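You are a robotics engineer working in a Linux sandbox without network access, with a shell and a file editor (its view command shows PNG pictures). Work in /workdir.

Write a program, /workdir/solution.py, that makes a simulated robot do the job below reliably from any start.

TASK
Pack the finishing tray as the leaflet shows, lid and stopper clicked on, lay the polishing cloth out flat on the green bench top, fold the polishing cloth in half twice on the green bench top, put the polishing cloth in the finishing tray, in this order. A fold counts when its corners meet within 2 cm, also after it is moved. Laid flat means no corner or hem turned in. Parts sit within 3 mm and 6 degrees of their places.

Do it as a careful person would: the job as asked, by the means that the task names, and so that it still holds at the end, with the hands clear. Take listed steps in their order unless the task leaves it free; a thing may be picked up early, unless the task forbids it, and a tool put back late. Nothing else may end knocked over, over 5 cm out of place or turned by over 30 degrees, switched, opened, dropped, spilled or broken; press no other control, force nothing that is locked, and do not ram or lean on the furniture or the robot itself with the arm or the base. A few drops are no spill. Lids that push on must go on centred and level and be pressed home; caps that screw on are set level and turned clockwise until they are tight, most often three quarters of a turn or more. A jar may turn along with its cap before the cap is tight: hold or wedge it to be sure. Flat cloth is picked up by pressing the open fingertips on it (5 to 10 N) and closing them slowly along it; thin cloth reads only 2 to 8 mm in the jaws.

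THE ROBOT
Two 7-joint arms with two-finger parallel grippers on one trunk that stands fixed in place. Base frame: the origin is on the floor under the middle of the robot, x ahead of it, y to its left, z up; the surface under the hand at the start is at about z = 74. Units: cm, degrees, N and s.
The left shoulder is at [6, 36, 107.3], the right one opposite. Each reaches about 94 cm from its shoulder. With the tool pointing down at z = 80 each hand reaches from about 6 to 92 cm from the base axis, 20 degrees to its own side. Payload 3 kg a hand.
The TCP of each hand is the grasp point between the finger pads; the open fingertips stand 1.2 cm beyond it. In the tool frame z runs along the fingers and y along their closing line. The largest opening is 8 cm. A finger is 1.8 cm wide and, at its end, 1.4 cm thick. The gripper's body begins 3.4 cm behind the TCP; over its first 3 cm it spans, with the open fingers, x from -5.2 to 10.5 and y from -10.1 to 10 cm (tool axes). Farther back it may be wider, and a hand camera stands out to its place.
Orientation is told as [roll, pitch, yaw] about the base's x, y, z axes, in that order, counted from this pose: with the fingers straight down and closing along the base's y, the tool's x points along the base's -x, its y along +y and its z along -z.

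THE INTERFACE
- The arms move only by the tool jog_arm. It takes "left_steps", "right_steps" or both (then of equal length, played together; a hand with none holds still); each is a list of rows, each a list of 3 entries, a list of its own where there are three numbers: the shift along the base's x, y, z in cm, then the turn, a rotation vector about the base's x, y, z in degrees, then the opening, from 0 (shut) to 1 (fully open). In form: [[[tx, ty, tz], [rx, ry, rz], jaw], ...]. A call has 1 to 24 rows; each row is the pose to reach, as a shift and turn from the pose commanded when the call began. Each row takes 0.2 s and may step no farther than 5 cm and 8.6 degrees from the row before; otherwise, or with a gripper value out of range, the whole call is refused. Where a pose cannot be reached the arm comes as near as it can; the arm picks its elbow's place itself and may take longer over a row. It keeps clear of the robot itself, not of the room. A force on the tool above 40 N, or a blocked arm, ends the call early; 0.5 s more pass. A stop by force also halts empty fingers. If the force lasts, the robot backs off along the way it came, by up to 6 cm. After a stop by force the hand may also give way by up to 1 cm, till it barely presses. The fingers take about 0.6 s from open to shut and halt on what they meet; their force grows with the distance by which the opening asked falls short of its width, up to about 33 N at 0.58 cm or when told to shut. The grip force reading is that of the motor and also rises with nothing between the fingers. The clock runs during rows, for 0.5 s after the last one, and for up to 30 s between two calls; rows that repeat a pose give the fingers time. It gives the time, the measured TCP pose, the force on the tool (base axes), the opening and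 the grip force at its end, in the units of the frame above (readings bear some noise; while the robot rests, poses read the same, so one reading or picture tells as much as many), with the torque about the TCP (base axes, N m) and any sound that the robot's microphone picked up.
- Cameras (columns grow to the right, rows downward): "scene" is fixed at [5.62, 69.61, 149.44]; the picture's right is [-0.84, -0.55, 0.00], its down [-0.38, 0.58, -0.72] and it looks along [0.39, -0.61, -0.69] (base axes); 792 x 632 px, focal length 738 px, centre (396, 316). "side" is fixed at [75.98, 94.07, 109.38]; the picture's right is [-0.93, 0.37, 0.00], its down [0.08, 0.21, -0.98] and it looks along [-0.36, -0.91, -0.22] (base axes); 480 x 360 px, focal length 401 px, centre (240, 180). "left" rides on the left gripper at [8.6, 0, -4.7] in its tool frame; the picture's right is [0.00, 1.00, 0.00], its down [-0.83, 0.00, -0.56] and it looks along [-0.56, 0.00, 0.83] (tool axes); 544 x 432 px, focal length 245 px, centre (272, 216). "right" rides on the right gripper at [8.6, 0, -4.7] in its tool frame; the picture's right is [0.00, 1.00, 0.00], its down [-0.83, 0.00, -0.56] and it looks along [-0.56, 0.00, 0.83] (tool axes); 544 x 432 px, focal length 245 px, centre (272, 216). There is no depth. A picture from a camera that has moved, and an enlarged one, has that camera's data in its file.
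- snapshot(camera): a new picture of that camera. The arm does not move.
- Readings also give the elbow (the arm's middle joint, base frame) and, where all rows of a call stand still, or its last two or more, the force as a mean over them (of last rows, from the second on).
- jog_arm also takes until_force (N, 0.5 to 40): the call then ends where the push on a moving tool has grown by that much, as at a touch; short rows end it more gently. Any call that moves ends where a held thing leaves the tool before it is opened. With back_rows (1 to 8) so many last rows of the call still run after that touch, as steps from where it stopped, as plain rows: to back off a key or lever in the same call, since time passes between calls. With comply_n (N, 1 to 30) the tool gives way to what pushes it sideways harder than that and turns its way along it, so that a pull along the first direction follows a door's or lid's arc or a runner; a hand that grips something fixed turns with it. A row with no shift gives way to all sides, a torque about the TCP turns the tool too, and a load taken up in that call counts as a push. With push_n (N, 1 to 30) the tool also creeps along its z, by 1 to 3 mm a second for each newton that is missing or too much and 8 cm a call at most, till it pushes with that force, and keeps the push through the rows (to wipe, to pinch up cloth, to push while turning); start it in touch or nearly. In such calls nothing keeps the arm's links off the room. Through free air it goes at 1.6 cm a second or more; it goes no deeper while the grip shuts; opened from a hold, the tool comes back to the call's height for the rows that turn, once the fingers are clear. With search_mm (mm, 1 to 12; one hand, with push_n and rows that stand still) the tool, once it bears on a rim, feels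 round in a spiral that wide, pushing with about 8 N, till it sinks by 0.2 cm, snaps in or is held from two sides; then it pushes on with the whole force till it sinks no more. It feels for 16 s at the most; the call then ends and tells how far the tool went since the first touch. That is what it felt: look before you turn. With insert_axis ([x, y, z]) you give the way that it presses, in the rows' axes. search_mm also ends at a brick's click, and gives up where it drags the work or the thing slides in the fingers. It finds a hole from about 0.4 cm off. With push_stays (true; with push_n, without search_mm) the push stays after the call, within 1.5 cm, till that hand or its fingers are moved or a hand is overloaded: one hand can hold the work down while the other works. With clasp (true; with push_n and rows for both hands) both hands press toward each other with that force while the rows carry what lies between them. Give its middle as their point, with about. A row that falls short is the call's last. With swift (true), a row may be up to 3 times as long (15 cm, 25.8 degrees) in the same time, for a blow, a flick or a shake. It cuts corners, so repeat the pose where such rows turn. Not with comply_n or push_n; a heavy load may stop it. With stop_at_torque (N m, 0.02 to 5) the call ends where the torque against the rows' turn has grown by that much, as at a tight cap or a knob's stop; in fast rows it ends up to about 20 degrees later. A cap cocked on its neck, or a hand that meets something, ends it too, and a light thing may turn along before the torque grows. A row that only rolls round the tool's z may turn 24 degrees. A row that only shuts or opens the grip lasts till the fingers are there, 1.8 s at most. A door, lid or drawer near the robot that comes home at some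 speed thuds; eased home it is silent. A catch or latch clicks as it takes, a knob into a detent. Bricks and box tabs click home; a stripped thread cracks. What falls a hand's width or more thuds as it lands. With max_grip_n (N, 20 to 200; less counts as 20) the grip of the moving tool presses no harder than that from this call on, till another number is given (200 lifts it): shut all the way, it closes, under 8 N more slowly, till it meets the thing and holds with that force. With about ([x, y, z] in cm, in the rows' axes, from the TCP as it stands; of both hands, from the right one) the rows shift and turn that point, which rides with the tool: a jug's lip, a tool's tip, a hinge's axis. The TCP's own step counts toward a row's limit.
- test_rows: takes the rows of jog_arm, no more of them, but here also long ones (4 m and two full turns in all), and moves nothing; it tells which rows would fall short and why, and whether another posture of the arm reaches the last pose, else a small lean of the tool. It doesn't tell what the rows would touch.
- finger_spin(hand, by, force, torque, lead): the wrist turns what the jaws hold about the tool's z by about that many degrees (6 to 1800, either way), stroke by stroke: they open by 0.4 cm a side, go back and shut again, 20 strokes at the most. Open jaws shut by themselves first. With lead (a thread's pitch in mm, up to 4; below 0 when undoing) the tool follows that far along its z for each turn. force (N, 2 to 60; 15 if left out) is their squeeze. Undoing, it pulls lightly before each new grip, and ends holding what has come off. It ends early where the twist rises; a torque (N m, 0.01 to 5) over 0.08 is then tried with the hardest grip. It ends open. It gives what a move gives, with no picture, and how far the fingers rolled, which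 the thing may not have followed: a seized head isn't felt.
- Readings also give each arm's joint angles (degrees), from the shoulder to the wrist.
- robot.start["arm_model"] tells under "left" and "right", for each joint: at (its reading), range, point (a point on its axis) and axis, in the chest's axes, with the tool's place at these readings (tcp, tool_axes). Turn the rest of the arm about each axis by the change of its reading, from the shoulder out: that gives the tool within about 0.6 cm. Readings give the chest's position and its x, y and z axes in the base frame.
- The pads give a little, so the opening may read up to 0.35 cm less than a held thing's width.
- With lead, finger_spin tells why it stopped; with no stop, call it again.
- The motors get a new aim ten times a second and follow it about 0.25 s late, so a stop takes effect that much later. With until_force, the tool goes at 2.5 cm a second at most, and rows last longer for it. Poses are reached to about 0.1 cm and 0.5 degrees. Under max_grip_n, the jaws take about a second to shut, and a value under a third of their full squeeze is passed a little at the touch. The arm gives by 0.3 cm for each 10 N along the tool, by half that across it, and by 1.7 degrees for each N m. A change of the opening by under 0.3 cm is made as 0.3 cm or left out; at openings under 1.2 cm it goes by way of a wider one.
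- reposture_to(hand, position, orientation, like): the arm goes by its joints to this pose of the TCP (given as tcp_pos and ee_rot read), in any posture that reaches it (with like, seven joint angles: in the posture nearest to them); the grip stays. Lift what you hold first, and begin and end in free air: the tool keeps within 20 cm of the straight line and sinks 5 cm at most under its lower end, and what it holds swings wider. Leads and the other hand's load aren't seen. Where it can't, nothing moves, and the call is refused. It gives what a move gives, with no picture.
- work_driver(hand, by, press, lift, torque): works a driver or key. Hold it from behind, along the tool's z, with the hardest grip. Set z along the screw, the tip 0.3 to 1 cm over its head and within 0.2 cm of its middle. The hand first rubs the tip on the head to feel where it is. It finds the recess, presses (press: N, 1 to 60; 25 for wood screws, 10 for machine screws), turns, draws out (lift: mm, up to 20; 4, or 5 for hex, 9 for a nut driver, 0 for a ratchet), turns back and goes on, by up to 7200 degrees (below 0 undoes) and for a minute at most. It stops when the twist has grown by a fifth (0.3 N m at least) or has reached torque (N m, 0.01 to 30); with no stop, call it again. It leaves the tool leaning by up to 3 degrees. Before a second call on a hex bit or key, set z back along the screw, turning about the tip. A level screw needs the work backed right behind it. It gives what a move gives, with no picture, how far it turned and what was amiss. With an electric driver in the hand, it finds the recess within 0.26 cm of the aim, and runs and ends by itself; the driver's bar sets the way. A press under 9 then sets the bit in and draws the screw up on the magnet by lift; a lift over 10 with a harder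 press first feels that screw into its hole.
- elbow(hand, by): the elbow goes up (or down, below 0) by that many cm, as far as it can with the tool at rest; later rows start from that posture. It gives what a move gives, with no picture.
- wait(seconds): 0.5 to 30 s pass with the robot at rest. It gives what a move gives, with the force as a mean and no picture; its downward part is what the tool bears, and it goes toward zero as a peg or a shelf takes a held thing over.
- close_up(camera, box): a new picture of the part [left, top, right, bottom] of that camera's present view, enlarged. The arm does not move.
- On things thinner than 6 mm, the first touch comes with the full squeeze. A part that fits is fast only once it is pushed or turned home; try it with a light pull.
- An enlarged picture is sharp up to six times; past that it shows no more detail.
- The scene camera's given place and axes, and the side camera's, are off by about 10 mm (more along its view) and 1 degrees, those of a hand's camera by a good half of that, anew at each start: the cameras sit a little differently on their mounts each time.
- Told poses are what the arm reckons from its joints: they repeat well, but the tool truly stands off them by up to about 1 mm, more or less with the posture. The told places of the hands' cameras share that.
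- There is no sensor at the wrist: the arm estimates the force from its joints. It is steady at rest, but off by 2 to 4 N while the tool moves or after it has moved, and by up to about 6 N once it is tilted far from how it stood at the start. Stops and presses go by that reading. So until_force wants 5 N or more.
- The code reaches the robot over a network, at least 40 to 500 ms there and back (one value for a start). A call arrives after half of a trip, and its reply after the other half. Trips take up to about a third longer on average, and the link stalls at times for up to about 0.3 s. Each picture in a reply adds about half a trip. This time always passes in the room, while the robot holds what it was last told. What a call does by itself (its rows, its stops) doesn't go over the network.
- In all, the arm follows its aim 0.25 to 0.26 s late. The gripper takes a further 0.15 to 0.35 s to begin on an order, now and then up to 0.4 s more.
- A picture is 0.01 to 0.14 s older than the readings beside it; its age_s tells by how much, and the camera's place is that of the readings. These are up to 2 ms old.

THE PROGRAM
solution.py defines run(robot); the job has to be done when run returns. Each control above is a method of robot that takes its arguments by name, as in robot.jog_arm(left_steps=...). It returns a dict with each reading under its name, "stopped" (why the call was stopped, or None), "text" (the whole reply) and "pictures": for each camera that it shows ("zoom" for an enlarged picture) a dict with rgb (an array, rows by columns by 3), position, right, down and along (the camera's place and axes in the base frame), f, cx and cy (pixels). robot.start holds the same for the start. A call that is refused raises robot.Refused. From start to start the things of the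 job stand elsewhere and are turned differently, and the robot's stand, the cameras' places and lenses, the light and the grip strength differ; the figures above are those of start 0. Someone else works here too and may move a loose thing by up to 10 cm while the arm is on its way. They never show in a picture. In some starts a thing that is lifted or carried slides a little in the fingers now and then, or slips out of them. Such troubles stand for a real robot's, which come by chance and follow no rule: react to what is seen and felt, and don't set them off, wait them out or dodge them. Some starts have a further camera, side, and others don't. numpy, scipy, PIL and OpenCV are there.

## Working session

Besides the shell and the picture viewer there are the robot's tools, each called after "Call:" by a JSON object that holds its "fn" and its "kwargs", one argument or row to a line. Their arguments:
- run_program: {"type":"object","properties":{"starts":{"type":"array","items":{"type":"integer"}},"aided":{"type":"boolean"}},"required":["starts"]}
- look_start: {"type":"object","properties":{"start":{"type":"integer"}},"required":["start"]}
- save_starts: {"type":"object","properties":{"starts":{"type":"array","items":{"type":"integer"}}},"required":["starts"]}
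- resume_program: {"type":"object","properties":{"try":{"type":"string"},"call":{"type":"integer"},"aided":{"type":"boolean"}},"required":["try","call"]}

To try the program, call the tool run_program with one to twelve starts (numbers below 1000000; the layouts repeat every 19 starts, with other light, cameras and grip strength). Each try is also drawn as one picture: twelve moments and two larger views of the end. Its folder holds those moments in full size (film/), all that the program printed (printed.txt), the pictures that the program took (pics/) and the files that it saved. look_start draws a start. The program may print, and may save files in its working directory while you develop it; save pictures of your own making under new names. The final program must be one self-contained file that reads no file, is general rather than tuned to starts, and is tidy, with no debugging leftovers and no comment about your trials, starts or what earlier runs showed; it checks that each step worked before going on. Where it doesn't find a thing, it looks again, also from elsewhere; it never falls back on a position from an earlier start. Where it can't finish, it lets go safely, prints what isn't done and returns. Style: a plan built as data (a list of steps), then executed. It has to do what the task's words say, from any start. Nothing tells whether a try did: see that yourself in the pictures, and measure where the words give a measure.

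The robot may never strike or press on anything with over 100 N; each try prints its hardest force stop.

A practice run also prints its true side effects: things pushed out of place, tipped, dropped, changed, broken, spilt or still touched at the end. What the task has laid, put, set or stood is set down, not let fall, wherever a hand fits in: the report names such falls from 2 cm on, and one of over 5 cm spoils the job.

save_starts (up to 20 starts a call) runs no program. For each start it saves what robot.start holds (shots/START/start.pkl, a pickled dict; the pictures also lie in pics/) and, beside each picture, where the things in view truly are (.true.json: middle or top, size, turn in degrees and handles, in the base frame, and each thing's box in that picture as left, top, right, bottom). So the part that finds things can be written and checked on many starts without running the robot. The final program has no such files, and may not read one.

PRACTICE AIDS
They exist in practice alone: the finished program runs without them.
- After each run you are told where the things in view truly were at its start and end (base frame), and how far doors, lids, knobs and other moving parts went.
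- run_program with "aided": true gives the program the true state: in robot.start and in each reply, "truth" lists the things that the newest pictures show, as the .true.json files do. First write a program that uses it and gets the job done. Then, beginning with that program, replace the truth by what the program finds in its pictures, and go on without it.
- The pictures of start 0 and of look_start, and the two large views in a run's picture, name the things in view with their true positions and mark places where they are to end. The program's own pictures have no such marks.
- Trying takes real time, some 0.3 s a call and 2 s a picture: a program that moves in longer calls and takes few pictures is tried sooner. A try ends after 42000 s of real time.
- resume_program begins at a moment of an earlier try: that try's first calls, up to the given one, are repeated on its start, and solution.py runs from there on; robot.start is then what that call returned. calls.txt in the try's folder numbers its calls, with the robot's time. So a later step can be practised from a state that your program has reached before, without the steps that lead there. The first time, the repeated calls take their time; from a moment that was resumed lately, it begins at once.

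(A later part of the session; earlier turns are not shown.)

```bash
cd /workdir && cat src/i_fold.py src/j_plan.py; cat exp/e10.py
```

```text
# ---------------------------------------------------------------- folding and stowing the cloth

DRAG = 29.0
TAUT = 0.4
SPINE_OPENING = 4.6
SPINE_DEPTH = 2.3
SPINE_LIFTS = (0.0, 4.5, 6.5, 8.0)
FOUR_LAYERS = (0.265, 0.9)


@dataclass(frozen=True, eq=False)
class Fold:
    """The corners between which the crease runs, the way it is carried, how it is pinched, and the size that results."""
    sides: tuple
    way: np.ndarray
    opening: float
    force: float
    insets: dict
    pitches: tuple
    size: tuple


FIRST_FOLD = Fold(([2, 3], [0, 1]), AHEAD[:2], 4.3, 5.5, {"left": 1.3, "right": 1.3}, (-10, 0, 8, 15, 23, 30, 40), (16.8, 33.6))
SECOND_FOLD = Fold(([1, 2], [0, 3]), -LEFTWARD[:2], 4.6, 6.0, {"left": 1.1, "right": 1.3}, (-12, -16, -20), (16.8, 16.6))


def roomy_y(x, distance):
    """The y at which the right hand, at this x, is that far from its shoulder."""
    return SHOULDER["right"][1] + np.sqrt(max(distance ** 2 - (x - SHOULDER["right"][0]) ** 2, 0.0))


class Folder(ClothHands):
    """Folds the flat cloth along lifted creases and draws it into the tray."""

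    def __init__(self, site):
        super().__init__(site)
        self.tolerance = 0.8

    def check_size(self, size, fold):
        """Corners that do not meet make the folded cloth larger by half their distance."""
        excess = size - fold.size
        log("size", size.round(2), "excess", excess.round(2))
        if excess.max() > self.tolerance or excess.min() < -1.2:
            self.tolerance = min(self.tolerance + 0.1, 1.1)
            raise Trouble("the cloth's corners do not meet")

    def straddles(self, hand, middle, line, fold):
        """Pinches across the crease, where that meets the cloth's edge."""
        outward = SIDE[hand] * line
        spot = self.outline.rim(middle, outward) - fold.insets[hand] * outward
        for pitch in fold.pitches:
            axes = tool(bearing(-outward), pitch)
            position = fingertips_at(spot, axes)
            yield Pinch(abs(pitch) / 30 + max(0.0, ROOMY - stretch(hand, position, axes)) ** 2, position, axes, fold.opening)

    def landing(self, fold):
        """Where the crease is to come down, so that the hands have room for the step after."""
        if fold is FIRST_FOLD:
            return np.array([self.back - 13.2, max(roomy_y(self.back - 27, 48.0), self.site.tray.foot[1] + 34)])
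        bay = self.site.tray.point(CLOTH_BAY)
        return np.array([bay[0], max(roomy_y(bay[0], 44.0), bay[1] + 26)])

    def pinch_doubled(self, pinches, force):
        """Pinch up both layers at both ends of the crease; whether the hands hold them.

        The lower layer rises in the right fingers only while the left hand holds the spine up, taut against them.
        """
        rig, left, right = self.rig, pinches["left"], pinches["right"]
        if not self.touch(pinches):
            return False
        self.press({"right": [(0.0, right.opening)]}, force, push_stays=True)
        self.gather({"left": left}, force)
        span = left.position - right.position
        radius = np.linalg.norm(span) - 1.0
        for low, high in zip(SPINE_LIFTS, SPINE_LIFTS[1:]):
            if low:
                rig.move("right", right.position + UP * 0.1, step=0.3)
                self.press({"right": [(0.0, width) for width in np.linspace(0, right.opening, 14)]}, force, push_stays=True)
            rig.follow({"left": [(left.position + UP * z + unit(span) * (np.sqrt(radius ** 2 - z ** 2) - radius), None, 0.0)
                                 for z in np.linspace(low, high, 8)]})
            self.gather({"right": right}, force)
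            rig.follow({"right": [(right.position + UP * 1.0, None, 0.0)] * 2})
            log("pinched", *[rig.width(h) for h in pinches])
            if FOUR_LAYERS[0] < rig.width("right") < FOUR_LAYERS[1]:
                break
        rig.follow({h: [(pinch.position + UP * high, None, None)] for h, pinch in pinches.items()}, step=1.0)
        return all(map(self.holds, HANDS))

    def fold(self, fold):
        """Pinch up a ridge along the middle, lift it, and lay both halves down behind it."""
        rig, quad = self.rig, self.outline.quad()
        ends = [quad[side].mean(0) for side in fold.sides]
        line, landing, pole = unit(ends[0] - ends[1]), self.landing(fold), at(across(fold.way), 0)
        pinches = best_pair(*(self.straddles(h, np.mean(ends, 0), line, fold) for h in HANDS))
        take = partial(self.pinch, together=True) if fold is FIRST_FOLD else self.pinch_doubled
        if not pinches or not take(pinches, fold.force):
            raise Trouble("the crease could not be pinched up")
        centre = np.mean([pinch.position for pinch in pinches.values()], 0)
        spin = turn(UP, wrap(bearing(fold.way) + 90 - bearing(line), 180))

        def path(*profile):
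            legs = {h: [] for h in HANDS}
            for (h, pinch), (short, height, opening) in product(pinches.items(), profile):
                middle = np.maximum(landing - short * fold.way, [NEAREST_X, -np.inf])
                arm = spin @ at(pinch.position - centre, 0)
                position = at(middle, pinch.position[2] + height) + arm + TAUT * unit(arm)
                axes = turn(pole, self.lean(h, position, spin @ pinch.axes, pole)) @ spin @ pinch.axes
                legs[h].append((position, axes, opening / FULL_OPEN))
            return legs

        hang, free = (CLOTH_SIDE - fold.opening) / 2, fold.opening / 2 + 1
        lifted = path((DRAG, hang + 2, 0))
        rig.follow({h: [(pinches[h].position + UP * (hang - 2), None, None)] + lifted[h] for h in HANDS}, step=2.0)
        rig.call("wait", seconds=1.0)
        rel(rig, "hang")
        rig.follow(path((DRAG - 1, hang + 0.8, 0), (12, hang - 2.2, 0), (7, hang - 5.5, 0), (1.5, 1.5, 0), (0, 0.6, 0)), step=1.6)
        rig.follow(path(*[(-opening / 2, 0.6, opening) for opening in np.minimum(np.arange(0.75, free + 2.5, 0.75), free)]))
        rig.follow(path((-free / 2, 9, free)), step=1.5)
        self.where = landing - 7 * fold.way
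        tag("fold")
        self.check_size(extent(self.look().edge), fold)

    def in_tray(self):
        """Look down into the tray; points of the cloth in and round its bay."""
        site = self.site
        view, bay = site.view_tray(), site.tray.point(CLOTH_BAY, BAY_FLOOR + 0.8)
        grid = Grid(bay[:2] - 20, bay[:2] + 20, 0.125)
        points = grid.points(bay[2])
        cloth = (view.sample(cloth_pixels(view)[0], points) > 0.5) & (site.ground(points)[..., 2] < bay[2])
        keep(self.rig, view, bay, "tray")
        return grid.world(np.argwhere(largest(ndimage.binary_opening(cloth, np.ones((5, 5))))))

    def spine_pinch(self, pitch):
        """A pinch whose inner finger stays on the folded cloth while the outer one sweeps all its layers up."""
        corners = self.outline.quad()[:2]
        outward = across(unit(corners[0] - corners[1]))
        axes = turn(at(across(outward), 0), 3.0) @ tool(bearing(outward) + 90, pitch)
        spot = self.outline.rim(self.outline.centre - 0.7 * AHEAD[:2], outward) - (SPINE_DEPTH - SPINE_OPENING / 2) * outward
        position = at(fingertips_at(spot, axes), BENCH_Z + 0.05 + finger_drop(axes, SPINE_OPENING))
        return Pinch(0.0, position, axes, SPINE_OPENING, drift=-0.465 * at(outward, 0))

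    def stow(self):
        """Draw the folded cloth by its spine over the rim and into the tray's bay."""
        rig, site = self.rig, self.site
        self.in_tray()
        bay, inward = site.tray.point(CLOTH_BAY, BAY_FLOOR), -site.tray.axes[:, 1]
        profile = [bay + along * inward + UP * height for along, height in ((-16, 4.5), (-4, 4.0), (3, 2.5), (6, 0.8))]
        pitch = next((p for p in (0, 5, 10, 15) if all(stretch("right", point + UP * TIP, tool(0, p)) > NEAREST + 0.5
                                                       for point in profile)), 20)
        for _ in range(3):
            site.park("left")
            if self.pinch({"right": self.spine_pinch(pitch)}):
                break
            self.release(["right"])
            self.check_size(extent(self.look().edge), SECOND_FOLD)
        else:
            raise Trouble("the folded cloth could not be pinched up")
        axes = tool(site.tray.yaw, pitch)
        rel(rig, "swept")
        rig.follow({"right": [(point + UP * tip_height(axes), axes, None) for point in profile]}, step=1.5)
        end = rig.pos("right")
        rig.follow({"right": [(end + inward * opening / 2, None, opening / FULL_OPEN) for opening in (1, 2, 3, 3, 3)]
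                    + [(end + 1.5 * inward + UP * 6, None, None)]}, step=1.5)
        cloth = self.in_tray()
        if not len(cloth) or not site.in_bay(cloth, -0.5).all():
            raise Trouble("the cloth is not inside the tray's bay")
        self.check_size(extent(cloth), SECOND_FOLD)

    def retrieve(self, cloth):
        """Pinch the cloth up out of the tray and set it down on the bench."""
        rig, site = self.rig, self.site
        spot = cloth[np.argmin(np.linalg.norm(cloth - cloth.mean(0), axis=1))]
        axes = tool(0, self.lean("right", at(spot, 86.0), tool()))
        if not self.pinch({"right": Pinch(0.0, fingertips_at(spot, axes) + UP * BAY_FLOOR, axes, SPINE_OPENING)}):
            raise Trouble("the cloth could not be taken out of the tray")
        high, low = at(self.middle + [8, -14], HANG_Z), at(self.middle + [0, 8], BENCH_Z + 4)
        rig.follow({"right": [(at([high[0], spot[1] + 6], 100), tool(), None), (high, None, None), (low, None, None)]}, step=2.5)
        self.release(["right"])
        self.where = self.middle

    def lay_flat(self):
        """Spread the cloth on the bench, wherever an earlier step has left it."""
        if self.outline is not None:
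            cloth = self.in_tray()
            cloth = cloth[self.site.in_bay(cloth, 5.5)]
            if len(cloth) > 500:
                self.retrieve(cloth)
        self.spread()

    def let_go(self):
        """After a failed step, lower what the hands still hold of the cloth, and open them."""
        rig, hands = self.rig, [h for h in HANDS if self.holds(h)]
        if hands:
            rig.follow({h: [(np.minimum(rig.pos(h), self.site.ground(rig.pos(h)) + UP * 5), None, None)] for h in hands},
                       step=1.0, until_force=10.0)
            self.release(hands)
        self.site.lift_hands()


# ---------------------------------------------------------------- the plan

@dataclass
class Step:
    """An action that checks its own result, how to let go after it fails, and how many steps back the plan then resumes."""
    goal: str
    action: Callable
    let_go: Callable
    tries: int
    back: int = 0


def make_plan(site):
    packer, folder = Packer(site), Folder(site)
    return [
        Step("find the things on the bench", site.survey, site.lift_hands, 3),
        *[Step(f"pack the {part.name}", partial(packer.pack, part), packer.put_aside, 10) for part in PARTS],
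        Step("lay the cloth out flat", folder.lay_flat, folder.let_go, 4),
        Step("fold the cloth in half", partial(folder.fold, FIRST_FOLD), folder.let_go, 6, back=1),
        Step("fold the cloth in half again", partial(folder.fold, SECOND_FOLD), folder.let_go, 6, back=2),
        Step("put the cloth in the tray", folder.stow, folder.let_go, 4, back=3),
    ]


def attempt(robot, goal, action):
    """Carry the action out; whether it worked."""
    try:
        action()
    except (Trouble, robot.Refused) as trouble:
        print(f"Could not {goal}: {trouble}")
        log("TROUBLE", goal, trouble)
        return False
    log("DONE", goal)
    return True


def execute(robot, plan):
    """Work through the plan; the steps that remain undone."""
    index = 0
    while index < len(plan):
        step = plan[index]
        if attempt(robot, step.goal, step.action):
            index += 1
            continue
        attempt(robot, "let go", step.let_go)
        step.tries -= 1
        if not step.tries:
            break
        index -= step.back
    return plan[index:]


def run(robot):
    site = Workplace(Rig(robot))
    undone = execute(robot, make_plan(site))
    attempt(robot, "take the hands clear", site.lift_hands)
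    print("Not done: " + ", ".join(step.goal for step in undone) if undone else "The job is done.")
import dataclasses
def stage(rig, tag, pic=False):
    im = cv2.resize(rig.look("right").rgb[:, 56:488], (521, 521)); cv2.putText(im, tag, (5, 28), 0, 0.9, (255, 255, 255), 2)
    if pic: shot(rig, im)
    C = np.array(truth(rig, "polishing cloth")["own_corners"]); d = C - C.mean(0)
    log("STAGE %-10s" % tag, "dy", d[:, 1].round(1), "dx", d[:, 0].round(1), "z", (C[:, 2] - 74).round(1), "y %.1f" % C[:, 1].mean(), "spread %.1f" % max(np.linalg.norm(a - b) for a in C for b in C), "w %.2f %.2f" % (rig.width("left"), rig.width("right")), "F", rig.force("right"))

def probe(ch, tag, h="right", r=3.5):
    rig = ch.rig
    im = rig.close_look(h, at(rig.pos(h), 74.3), r).rgb
    im = cv2.resize(im, (521, 521)); cv2.putText(im, tag, (5, 28), 0, 0.9, (255, 255, 255), 2); shot(rig, im)
    stage(rig, tag)
NOW = [(28,15.1),(12,12.1),(7,8.8),(1.5,1.5),(0,.6)]
def laydown(ch, dr=0, dl=0, ex=0, pivot=0.5, prof=NOW, stow=False):
    rig = ch.rig
    P = {h: rig.pos(h) for h in HANDS}; A = {h: rig.axes(h) for h in HANDS}
    def pose(h, s, z, roll=0, o=0.0):
        ax = turn(AHEAD, roll) @ turn(LEFTWARD, dr if h == "right" else -dl) @ A[h]
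        return (P[h] + [0, s - 29, z - 16.3] + AHEAD * SIDE[h] * ex / 2 - pivot * (ax[:, 2] - A[h][:, 2]) * [1, 0, 0] + UP * (tip_height(ax) - tip_height(A[h])), ax, o / 8)
    go = lambda pts, **k: rig.follow({h: [pose(h, *p) for p in pts] for h in HANDS}, **k)
    log("apart", arms_apart(pose("left", 29, 16.3)[:2], pose("right", 29, 16.3)[:2]), arms_apart(pose("left", 0, 1)[:2], pose("right", 0, 1)[:2]))
    go([(29, 16.3)], step=2.0, swing=4); rig.call("wait", seconds=1.0); stage(rig, "p %d %d" % (dr, dl), True)
    go(prof, step=1.6); probe(ch, "down")
    go([(-o / 2, 0.6, 0, o) for o in np.minimum(np.arange(0.75, 5.8, 0.75), 3.3)]); probe(ch, "open")
    go([(-1.65, 9, 0, 3.3)], step=1.5)
    ch.where = (P["left"] + P["right"])[:2] / 2 - [0, 22]; tag("fold"); ch.look(); stage(rig, "END #%d" % rig.n)

def regrasp(ch, pinches, opening=1.6, low=0.3, pull=0.0, force=5.0, shift=0.0, pressed=True):
    rig, left, right = ch.rig, pinches["left"], pinches["right"]
    probe(ch, "before")
    span = left.position - right.position; radius = np.linalg.norm(span) - 1.0
    rig.move("right", right.position + UP * 0.15, step=0.3)
    if pressed: ch.press({"right": [(0.0, 0.0)]}, force, push_stays=True)
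    rig.follow({"left": [(left.position + UP * z + unit(span) * (np.sqrt(radius ** 2 - z ** 2) - radius + pull), None, 0.0) for z in np.linspace(rig.pos("left")[2] - left.position[2], low, 8)]})
    probe(ch, "level")
    if pressed: ch.press({"right": [(0.0, w) for w in np.r_[np.linspace(0, opening, 6), opening, opening]]}, force, push_stays=True)
    else: rig.follow({"right": [(right.position + UP * 0.4, None, w / 8) for w in np.r_[np.linspace(0, opening, 6), opening, opening]] + [(right.position + UP * 0.4 - shift * unit(span), None, None), (right.position + UP * 0.1 - shift * unit(span), None, None)]}, step=0.3)
    probe(ch, "opened")
    ch.gather({"right": right}, force); probe(ch, "shut")
    right.position = at(rig.pos("right"), right.position[2])
def hang(ch, pinches, taut=0.4):
    rig = ch.rig; centre = np.mean([p.position for p in pinches.values()], 0)
    mid = ch.landing(SECOND_FOLD) + [0, 29]; half = np.linalg.norm((pinches["left"].position - centre)[:2]) + taut
    rig.follow({h: [(p.position + UP * 4, None, 0.0), (p.position + UP * 12, None, 0.0), (at(mid + [SIDE[h] * half, 0], p.position[2] + 16.3), None, 0.0)] for h, p in pinches.items()}, step=1.5)
def run(robot):
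    V = eval(open("/workdir/variants.txt").read()); folder, v = V[variant() % len(V)]
    rig, site, pk = resume(robot, folder)
    ch = Folder(site); log("VARIANT", v); ch.tare = dict(left=0.0, right=0.0)
    r, l = rig.pos("right"), rig.pos("left")
    pinches = {"right": Pinch(0, at(r, 75.55), rig.axes("right")), "left": Pinch(0, at(r + 14.5 * unit(at(l - r, 0)), 75.5), rig.axes("left"))}
    regrasp(ch, pinches, **v); hang(ch, pinches)
    laydown(ch)
```

```bash
cd /workdir && cat src/h_cloth.py
```

```text
# ---------------------------------------------------------------- handling the cloth

PINCH_OPENING = 4.2
EAR_OPENING = 3.6
PINCH_FORCE = 7.0
FINGER_STEP = 0.34
LEAST_FORCE = 3.2
ROOMY = 35.0
HANG_Z = 117.0
NEAREST_X = 16.0
LEAN_BACK = 15.0
ROUNDS = 30


@dataclass
class Pinch:
    """A pose for the open fingertips on the cloth, and how far inside the hem that is."""
    cost: float
    position: np.ndarray
    axes: np.ndarray
    opening: float = PINCH_OPENING
    inside: float = 0.0
    drift: np.ndarray = 0.0


@dataclass
class Lift:
    """Pinches for both hands on one hem; once that is swung square, the hands lay it away (1) or toward (-1) the robot."""
    cost: float
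    pinches: dict
    spin: float
    way: int


def fingertips_at(xy, axes):
    """The TCP's position when the fingertips rest on the cloth at this point."""
    return at(xy - TIP * axes[:2, 2], BENCH_Z + 0.1 + tip_height(axes))


def finger_drop(axes, opening):
    """How far the TCP stands above the lower of the opened fingers."""
    return tip_height(axes) + (opening / 2 + 1.4) * abs(axes[2, 1])


def best_pair(left, right):
    """The cheapest two of these pinches that the hands can make at once, as {hand: pinch}; empty if there are none."""
    for a, b in sorted(product(left, right), key=lambda pair: pair[0].cost + pair[1].cost):
        if arms_apart((a.position, a.axes), (b.position, b.axes)):
            return {"left": a, "right": b}
    return {}


class ClothHands:
    """Looking at the cloth, pinching it up and laying it down."""

    def __init__(self, site):
        self.site, self.rig = site, site.rig
        self.where = self.outline = None
        self.tare, self.missed = {}, []

    @property
    def front(self):
        return self.site.bench[0][0]

    @property
    def lane(self):
        return max(0.0, self.site.tray.foot[1] + 38)

    @property
    def back(self):
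        leaflet = self.site.leaflet
        return np.interp([self.lane - 18, self.lane + 18], leaflet[:, 1], leaflet[:, 0]).min()

    @property
    def middle(self):
        """Where the cloth is laid out: between the bench's edge and the leaflet, and not too near the shoulders."""
        return np.array([max((self.front + self.back) / 2, min(38.5, self.back - 18)), self.lane])

    def look(self):
        """Measure the cloth from four pictures."""
        site = self.site
        if self.where is None:
            self.where = site.heap[:, :2].mean(0) if len(site.heap) else self.middle
            site.heap = np.zeros((0, 3))
        x, y = min(self.where[0], 56.0), float(np.clip(self.where[1], -8, 14))
        views = [view for back, z, pitch in ((0, 119, 21), (18, 117, -2)) for view in site.views_from(
            {h: eye_pose([max(x - back, 22), y + 18 * SIDE[h], z], 0, pitch) for h in HANDS})]
        self.outline = Outline(views, site)
        self.where = self.outline.centre
        note(self.rig, views, self.outline)
        return self.outline

    def poses_at(self, hand, xy, yaws, opening, margin=0.8):
        """The ways in which the hand can set its fingertips down here with one of these yaws."""
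        obstacles, found = self.site.obstacles(), []
        obstacles = obstacles[np.linalg.norm(obstacles[:, :2] - xy, axis=1) < 35]
        for yaw in yaws:
            for pitch in (0, 15, -15, 30):
                axes = tool(yaw, pitch)
                position = fingertips_at(xy, axes)
                cramped = max(0.0, ROOMY - stretch(hand, position, axes))
                if (cramped < 6.0 and reachable(hand, position, axes)
                        and (not len(obstacles) or clearance(obstacles, position, axes, opening) > margin)):
                    cost = abs(pitch) / 30 + abs(twist(hand, position, axes) + 10) / 150 + cramped / 2
                    found.append(Pinch(cost, position, axes, opening))
        return found

    def pinches(self, hand, anchor, inward, margin=0.1):
        """Pinches near this anchor that have both fingertips that far inside the cloth, best first."""
        outline, target, found = self.outline, anchor.point, []
        offsets = Grid((-8, -8), (8, 8), 0.2).points(0)[..., :2].reshape(-1, 2)
        offsets = offsets[outline.depth(target + offsets @ [inward, across(inward)]) > 0.8 + margin]
        centres = target + offsets @ [inward, across(inward)]
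        again = any(np.linalg.norm(target - xy) < 7 for xy in self.missed)
        opening, overlap = PINCH_OPENING + 0.8 * again, 0.8 if anchor.corner > 0.7 and not again and margin < 1 else 1.5
        spans = np.array([[x, side * y] for side in (1, -1) for x in (-0.9, 0.9) for y in (0.8, opening / 2, opening / 2 + overlap)])
        shunned = sum(2.0 * (np.linalg.norm(centres - xy, axis=1) < 1.5) for xy in self.missed)
        for yaw in bearing(inward) + np.arange(-67.5, 91, 22.5):
            prints = centres[:, None] + spans @ [heading(yaw), heading(yaw + 90)]
            cost = (np.abs(offsets) @ [0.6, 0.35] + 1.2 * np.maximum(outline.height(prints).max(1) - LOW, 0)
                    + shunned + 100 * ((outline.depth(prints) < margin) | ~self.site.open_bench(prints)).any(1))
            if cost.min(initial=100) < 100:
                best = int(np.argmin(cost))
                inside = offsets[best, 0] + opening / 2 * abs(heading(yaw + 90) @ inward)
                found += [Pinch(pose.cost + cost[best], pose.position, pose.axes, opening, inside)
                          for pose in self.poses_at(hand, centres[best], (yaw, yaw + 180), opening)]
        return sorted(found, key=lambda pinch: pinch.cost)

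    def lean(self, hand, position, axes, line=LEFTWARD, wish=0.0):
        """The angle nearest to the wish at which the tool can lean about this line, for the arm's reach and the leaflet's sake."""
        backdrop = self.site.backdrop()
        return next((a for a in sorted(np.arange(-45, 46, 7.5), key=lambda a: abs(a - wish - 0.1))
                     if NEAREST + 1.0 < stretch(hand, position, turn(line, a) @ axes) < FARTHEST
                     and clearance(backdrop, position, turn(line, a) @ axes, PINCH_OPENING) > 0.8), wish)

    def lifts(self, first, second, top_only):
        """The best way to lift the cloth by two anchors for each way of sharing them between the hands.

        Fingertips that keep off the edge take the top layer only, which opens a doubled cloth.
        """
        outline, span = self.outline, np.linalg.norm(second.point - first.point)
        if (outline.centre - first.point) @ across(second.point - first.point) < 0:
            first, second = second, first
        inward, promise = across(unit(second.point - first.point)), outline.promise(first, second)
        for way, ends in ((-1, (first, second)), (1, (second, first))):
            spin = wrap(90 - bearing(ends[0].point - ends[1].point))
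            if abs(spin) > 115:
                continue
            options = {h: [] for h in HANDS}
            for h, end in zip(HANDS, ends):
                for pinch in self.pinches(h, end, inward, 1.5 if top_only and end.angle > 65 else 0.1):
                    yaw = yaw_of(h, pinch.axes) + spin
                    if -185 < SIDE[h] * yaw < 50 and len(options[h]) < 24:
                        pinch.cost += abs(wrap(yaw + 90, 180)) / (10 if promise > 0.8 else 60)
                        options[h].append(pinch)
            pinches = best_pair(*options.values())
            if pinches:
                cost = sum(pinch.cost for pinch in pinches.values()) + abs(spin) / 90 - 40 * promise
                yield Lift(cost - 2 * way * (outline.openness > 0.8), pinches, spin, way)

    def best_lift(self, top_only):
        outline, best = self.outline, None
        pairs = [pair for pair in combinations(outline.anchors(), 2) if np.linalg.norm(pair[0].point - pair[1].point) > 12.5]
        for pair in sorted(pairs, key=lambda pair: -outline.promise(*pair))[:12]:
            if best is not None and 4 - 40 * outline.promise(*pair) > best.cost:
                break
            best = min(filter(None, [best, *self.lifts(*pair, top_only)]), key=lambda lift: lift.cost, default=None)
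        return best

    def take_tare(self):
        self.tare = {h: float(np.clip(self.rig.force(h)[2], -2.5, 2.5)) for h in HANDS}

    def touch(self, pinches):
        """Set the fingertips down on the cloth; whether they got to their places."""
        rig, legs = self.rig, {}
        mark(rig, pinches)
        for h, pinch in pinches.items():
            wide, jaw = at(pinch.position[:2] + [-3, 6 * SIDE[h] * (len(pinches) - 1)], 101.0), pinch.opening / FULL_OPEN
            legs[h] = [((rig.pos(h) + wide) / 2, between(h, rig.axes(h), pinch.axes, 0.5), jaw), (wide, pinch.axes, jaw)]
        rig.follow(legs)
        rig.unwind()
        rig.follow({h: [(at(pinch.position, 85.0), pinch.axes, None)] for h, pinch in pinches.items()})
        log("joints", *[rig.state[h + "_joint angles"] for h in HANDS])
        rig.raise_elbows()
        rig.follow({h: [(pinch.position + UP * 1.5, pinch.axes, None)] for h, pinch in pinches.items()}, step=1.5)
        if any(np.linalg.norm(rig.pos(h) - pinch.position - UP * 1.5) > 0.7 for h, pinch in pinches.items()):
            return False
        self.take_tare()
        return all(self.lower(h, pinch) for h, pinch in pinches.items())

    def lower(self, hand, pinch):
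        """Go down to the first touch, with the elbow higher if a joint is at its end; whether the fingertips got there."""
        for _ in range(3):
            felt = self.rig.move(hand, pinch.position + UP * 0.05, pinch.axes, step=0.3, until_force=6.0)["stopped"]
            if felt or np.linalg.norm(self.rig.pos(hand) - pinch.position) < 0.6:
                return True
            self.rig.call("elbow", hand=hand, by=10)
        return False

    def press(self, strokes, force=PINCH_FORCE, **options):
        """Keep the fingertips pressed down through {hand: [(shift, opening), ...]}; a tightly folded arm presses less."""
        rig, tare = self.rig, max(self.tare[h] for h in strokes)
        gentle = min(np.interp(stretch(h, rig.pos(h), rig.axes(h)), (31.5, 34, 38), (LEAST_FORCE, 6.0, 14.0)) + self.tare[h]
                     for h in strokes)
        force = max(min(force + tare, gentle), LEAST_FORCE + tare, 1.0)
        return rig.follow({h: [(rig.pos(h) + shift + 0.02 * (k % 2) * rig.axes(h)[:, 0], None, width / FULL_OPEN)
                               for k, (shift, width) in enumerate(stroke[:1] * 3 + stroke)]
                           for h, stroke in strokes.items()}, push_n=force, **options)

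    def rise(self, height, hands=HANDS):
        self.rig.follow({h: [(self.rig.pos(h) + UP * height, None, None)] for h in hands}, step=1.5)

    def gather(self, pinches, force):
        """Close the pressed fingertips along the cloth, going on more gently after a stop by force."""
        rig = self.rig
        for _ in range(4):
            widths = {h: rig.width(h) for h in pinches}
            shut = np.r_[0, np.linspace(0, 1, int(max(widths.values()) / FINGER_STEP) + 1), 1, 1, 1]
            stopped = self.press({h: [(before * width * pinches[h].drift, (1 - now) * width) for before, now in zip(shut, shut[1:])]
                                  for h, width in widths.items()}, force)["stopped"]
            if not stopped:
                break
            if "force" in stopped:
                force = max(force / 2, LEAST_FORCE)

    def pinch(self, pinches, force=PINCH_FORCE, together=False):
        """Pinch the cloth up; whether every hand holds it."""
        rig = self.rig
        if self.touch(pinches):
            for group in [pinches] if together else [{h: pinches[h]} for h in pinches]:
                self.gather(group, force)
            log("pinch", *["%s stretch %.0f tare %.1f z %.2f w %.2f" % (h, stretch(h, rig.pos(h), rig.axes(h)), self.tare[h], rig.pos(h)[2] - pinches[h].position[2], rig.width(h)) for h in pinches])
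            rig.follow({h: [(rig.pos(h) + UP * 2.5, None, 0.0)] for h in pinches}, step=1.5)
            log("pinched", *[rig.width(h) for h in pinches])
        missed = [pinch.position[:2] for h, pinch in pinches.items() if not self.holds(h)]
        self.missed = missed and self.missed + missed
        return not missed

    def holds(self, hand):
        return 0.08 < self.rig.width(hand) < 1.8

    def release(self, hands=HANDS, opening=PINCH_OPENING):
        """Open the hands just over the bench, and lift them."""
        rig, jaw = self.rig, opening / FULL_OPEN
        low = {h: at(rig.pos(h), max(rig.pos(h)[2], BENCH_Z + 0.6 + finger_drop(rig.axes(h), opening))) for h in hands}
        rig.follow({h: [(low[h], None, jaw / 2), (None, None, jaw), (None, None, jaw), (None, None, jaw),
                        (low[h] + UP * 8, None, None)] for h in hands}, step=2.0)

    def trail(self):
        """Lift the cloth by a corner or tip and draw it far along the bench, so that its lowest corner trails."""
        rig, site, outline = self.rig, self.site, self.outline
        for anchor in sorted(outline.anchors(), key=lambda anchor: anchor.angle - 100 * (anchor.corner + anchor.hem)):
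            options = self.pinches("left", anchor, anchor.inward)
            if options:
                break
        else:
            raise Trouble("no edge of the cloth is within reach")
        site.park("right")
        if not self.pinch({"left": options[0]}):
            return self.release(["left"])
        x = float(np.clip(self.back - 18, 39, 52))
        end = np.array([x, min(site.bench[1][1] - 6, 40.0), BENCH_Z + 2.5])
        start, axes = np.array([x, max(site.tray.foot[1] + 20, end[1] - 58), 119.0]), tool(-90, -35)
        while stretch("left", start, axes) > FARTHEST - 2:
            start[1] += 1.0
        here = rig.pos("left")
        rig.follow({"left": [(at((here + [x, here[1], 0]) / 2, 100), None, None),
                             (np.array([x, min(here[1], 15), 121]), between("left", rig.axes("left"), tool(-90), 0.5), None),
                             (start, axes, None), (start + [0, 12, -7], None, None),
                             (end + [0, -8, 2], tool(-90), None), (end, None, None)]}, step=3.5)
        self.release(["left"])
        self.where = end[:2] - [0, 22]

    def hang(self, lift):
        """Lift the hem, swing it square and pull it taut; the distance between the hands."""
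        rig = self.rig
        held = {h: rig.pos(h) for h in HANDS}
        centre, gap = (held["left"] + held["right"]) / 2, np.linalg.norm(held["left"] - held["right"])
        top = at(self.middle, HANG_Z)
        rig.follow({h: [(at((centre + top) / 2 + turn(UP, lift.spin / 2) @ (held[h] - centre), 100),
                         turn(UP, lift.spin / 2) @ rig.axes(h), None),
                        (top + [0, SIDE[h] * gap / 2, 0], turn(UP, lift.spin) @ rig.axes(h), None)] for h in HANDS}, step=2.5)
        rig.raise_elbows()
        for _ in range(3):
            taut = rig.follow({h: [(rig.pos(h) + [0, np.clip(21 - gap / 2, 0.5, 5.5) * SIDE[h], 0], None, None)] for h in HANDS},
                              step=0.25, until_force=5.0)["stopped"]
            gap = np.linalg.norm(rig.pos("left") - rig.pos("right"))
            if taut or gap > 41 or not all(map(self.holds, HANDS)):
                break
        rel(rig, "hang gap %.1f" % gap, picture=True)
        return gap - 0.3

    def lay(self, lift, gap):
        """Lower the hanging cloth while drawing it along, so that it comes down from its lower hem on.

        On the way out, the bench's edge strokes open what is turned under.
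        """
        rig, way = self.rig, lift.way
        square = gap > 27 and all(abs(rig.axes(h)[0, 1]) > 0.9 for h in HANDS) and (way > 0 or self.front > 26)
        length = CLOTH_SIDE - np.mean([pinch.inside for pinch in lift.pinches.values()])
        start = max(self.front - 4, NEAREST_X) if way > 0 else self.back - 1
        end = self.middle[0] + way * (min(length, 28.5) - CLOTH_SIDE / 2 - 3.0 - square)
        sags = ((0, 6), (5, 10), (12, 15), (18, 18)) if way > 0 else ((0, -1), (3, 2), (10, 7), (17, 14.5))
        profile = [(start - way, HANG_Z - BENCH_Z - TIP, 0), *[(start + way * run, length - sag, 0) for run, sag in sags],
                   (end - 6 * way, 6.5, LEAN_BACK), (end, 2.5, LEAN_BACK), (end - 0.7 * way, 1.0, LEAN_BACK),
                   (end - 0.7 * way, 0.5, LEAN_BACK)]
        paths = {h: [] for h in HANDS}
        for h, (x, height, lean) in product(HANDS, profile):
            upright = tool(yaw_of(h, rig.axes(h))) if gap > 22 else rig.axes(h)
            position = np.array([x, self.middle[1] + SIDE[h] * gap / 2, BENCH_Z + TIP + height])
            axes = turn(LEFTWARD, self.lean(h, position, upright, wish=-way * lean * (gap > 22))) @ upright
            paths[h].append((position + UP * (finger_drop(axes, 0.3) - TIP), axes, None))
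        rig.follow({h: paths[h][:1] for h in HANDS}, step=2.5)
        rig.call("wait", seconds=1.0)
        rig.follow({h: paths[h][1:-2] for h in HANDS}, step=2.0)
        rig.follow({h: paths[h][-2:] for h in HANDS}, step=0.7)
        if square:
            self.draw_hem_out(way)
        else:
            self.slip_out()
        self.where = self.middle

    def draw_hem_out(self, way):
        """Let go of the hem with the front fingers pressed on it, so that it cannot fall back or curl under."""
        rig, legs = self.rig, {}
        self.take_tare()
        for h in HANDS:
            axes = turn(LEFTWARD, 4.0 * way) @ tool(yaw_of(h, rig.axes(h)))
            legs[h] = [(fingertips_at((rig.pos(h) + TIP * rig.axes(h)[:, 2])[:2], axes) + UP * 0.15, axes, None)]
        rig.follow(legs, step=0.3, swing=5.0)
        pull = np.clip(self.back - 8.8 - max(rig.pos(h)[0] for h in HANDS), 0, 2.5)
        stroke = [(0.0, width) for width in np.linspace(0, 6.6, 12)] + [(run, 6.6) for run in np.linspace(0, pull, 8)]
        self.press({h: [(AHEAD * way * run + UP * 0.035 * width, width) for run, width in stroke] for h in HANDS}, 4.5)
        self.rise(8)

    def slip_out(self):
        """Open the hands a little and take them out sideways."""
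        rig, jaw = self.rig, 2.0 / FULL_OPEN
        low = {h: rig.pos(h) + UP * abs(rig.axes(h)[2, 1]) for h in HANDS}
        rig.follow({h: [(low[h], None, jaw)] * 3 + [(low[h] + LEFTWARD * SIDE[h] * 3, None, jaw)] for h in HANDS}, step=1.0)
        self.release()

    def fingertips_on(self, hand, xy):
        """The poses in which the shut fingers can press on this point."""
        return self.poses_at(hand, xy, (0, -90 * SIDE[hand], 180), 0.0) if self.site.open_bench(xy, 0.7) else []

    def smooth(self):
        """Press a fingertip on each corner of the slackest hem and draw them out; whether there was one to do."""
        quad, frame, out = self.outline.quad(), self.outline.frame(), self.outline.lying_out()
        centre = np.clip(frame.mean(0), self.middle - [0.5, 20], self.middle + [0.5, 20])
        spin = turn(UP, np.clip(bearing(frame[1] - frame[0]), -2, 2))[:2, :2]
        shifts = (centre + (CLOTH_SIDE / 2 + 0.3) * CORNERS @ spin.T - quad) * out[:, None]
        needs = (shifts * CORNERS).max(1)
        spots = np.where(out[:, None], quad - 1.5 * CORNERS, frame - 6.0 * CORNERS)
        for pair in sorted(([2, 1], [3, 0], [2, 3], [0, 1]), key=lambda pair: (sum(pair) != 3) - needs[pair].max()):
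            pinches = best_pair(*(self.fingertips_on(h, spots[k]) for h, k in zip(HANDS, pair)))
            if needs[pair].max() > 0.8 and pinches:
                outward = CORNERS[pair].mean(0)
                strokes = shifts[pair] - np.outer(np.minimum(shifts[pair] @ outward, 0), outward)
                log("smooth", pair, strokes.round(1).tolist())
                if self.touch(pinches):
                    self.press({h: [(share * at(stroke, 0), 0.0) for share in np.linspace(0, 1, 12)]
                                for h, stroke in zip(HANDS, strokes)}, LEAST_FORCE)
                self.rise(6)
                tag("smooth")
                return True
        return False

    def open_ear(self, k):
        """Brush this turned-in corner out and bend its crease the other way, while the other hand holds the cloth."""
        rig, frame, options = self.rig, self.outline.frame(), []
        outward = unit(frame[k] - frame.mean(0))
        for hand, held in product(HANDS, ((k + 1) % 4, k - 1)):
            yaws = bearing(outward) + np.add.outer((90, -90), (0, 15, -15, 30, -30)).ravel()
            poses = {hand: self.poses_at(hand, frame[k] - 2.8 * outward, yaws, EAR_OPENING, 0.2),
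                     OTHER[hand]: self.fingertips_on(OTHER[hand], frame[held] - 5 * CORNERS[held])}
            for pose in poses[hand]:
                pose.cost += 3 * abs(pose.axes[2, 0]) + abs(pose.axes[:2, 0] @ outward)
                pose.position -= at(6 * outward, 0)
            options += [(hand, pinches) for pinches in [best_pair(poses["left"], poses["right"])] if pinches]
        if not options:
            return
        hand, pinches = min(options, key=lambda option: sum(pinch.cost for pinch in option[1].values()))
        if self.touch(pinches):
            start = pinches[hand].position + UP * 0.15
            rig.follow({OTHER[hand]: [(None, None, None)] * 4}, push_n=LEAST_FORCE + 0.5, push_stays=True)
            rig.follow({hand: [(start, None, None), (start + at(6 * outward, 0), None, None)]}, step=0.6)
            self.press({hand: [(0.0, EAR_OPENING - less) for less in np.r_[np.linspace(0, 2, 6), np.linspace(2, 0, 6), 0, 0]]})
        self.rise(6)
        tag("ear %d" % k)

    def finish(self):
        """Smooth the cloth and open its ears, for as long as that promises to make it flat; whether it is."""
        opened = []
        for _ in range(7):
            if self.outline.is_flat() or not self.outline.is_open():
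                break
            ears = np.flatnonzero(~self.outline.lying_out() & (self.outline.overhang < 0))
            if (len(ears) and self.outline.openness > 0.95) or not self.smooth():
                if not len(ears) or opened.count(ears[0]) > 1:
                    break
                self.open_ear(ears[0])
                opened.append(ears[0])
            self.look()
        return self.outline.is_flat()

    def spread(self):
        """Work the cloth open, each time lifting it by the two points that promise most, until it lies flat."""
        widest, stalled = 0.0, 0
        for _ in range(ROUNDS):
            self.look()
            if self.finish():
                return
            outline = self.outline
            stalled = 0 if outline.openness > min(widest + 0.04, 0.75) else stalled + 1
            widest = max(widest, outline.openness)
            liftable = stalled < 4 and outline.centre[0] < self.back - 6
            lift = self.best_lift(stalled % 2 == 1 and not self.missed) if liftable else None
            if lift is None:
                tag("trail")
                widest = 0.0
                self.trail()
            elif self.pinch(lift.pinches):
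                tag(("away" if lift.way > 0 else "toward") + " %.0f" % lift.cost)
                self.lay(lift, self.hang(lift))
            else:
                tag("miss")
                self.release()
        raise Trouble("the cloth does not lie flat")
```

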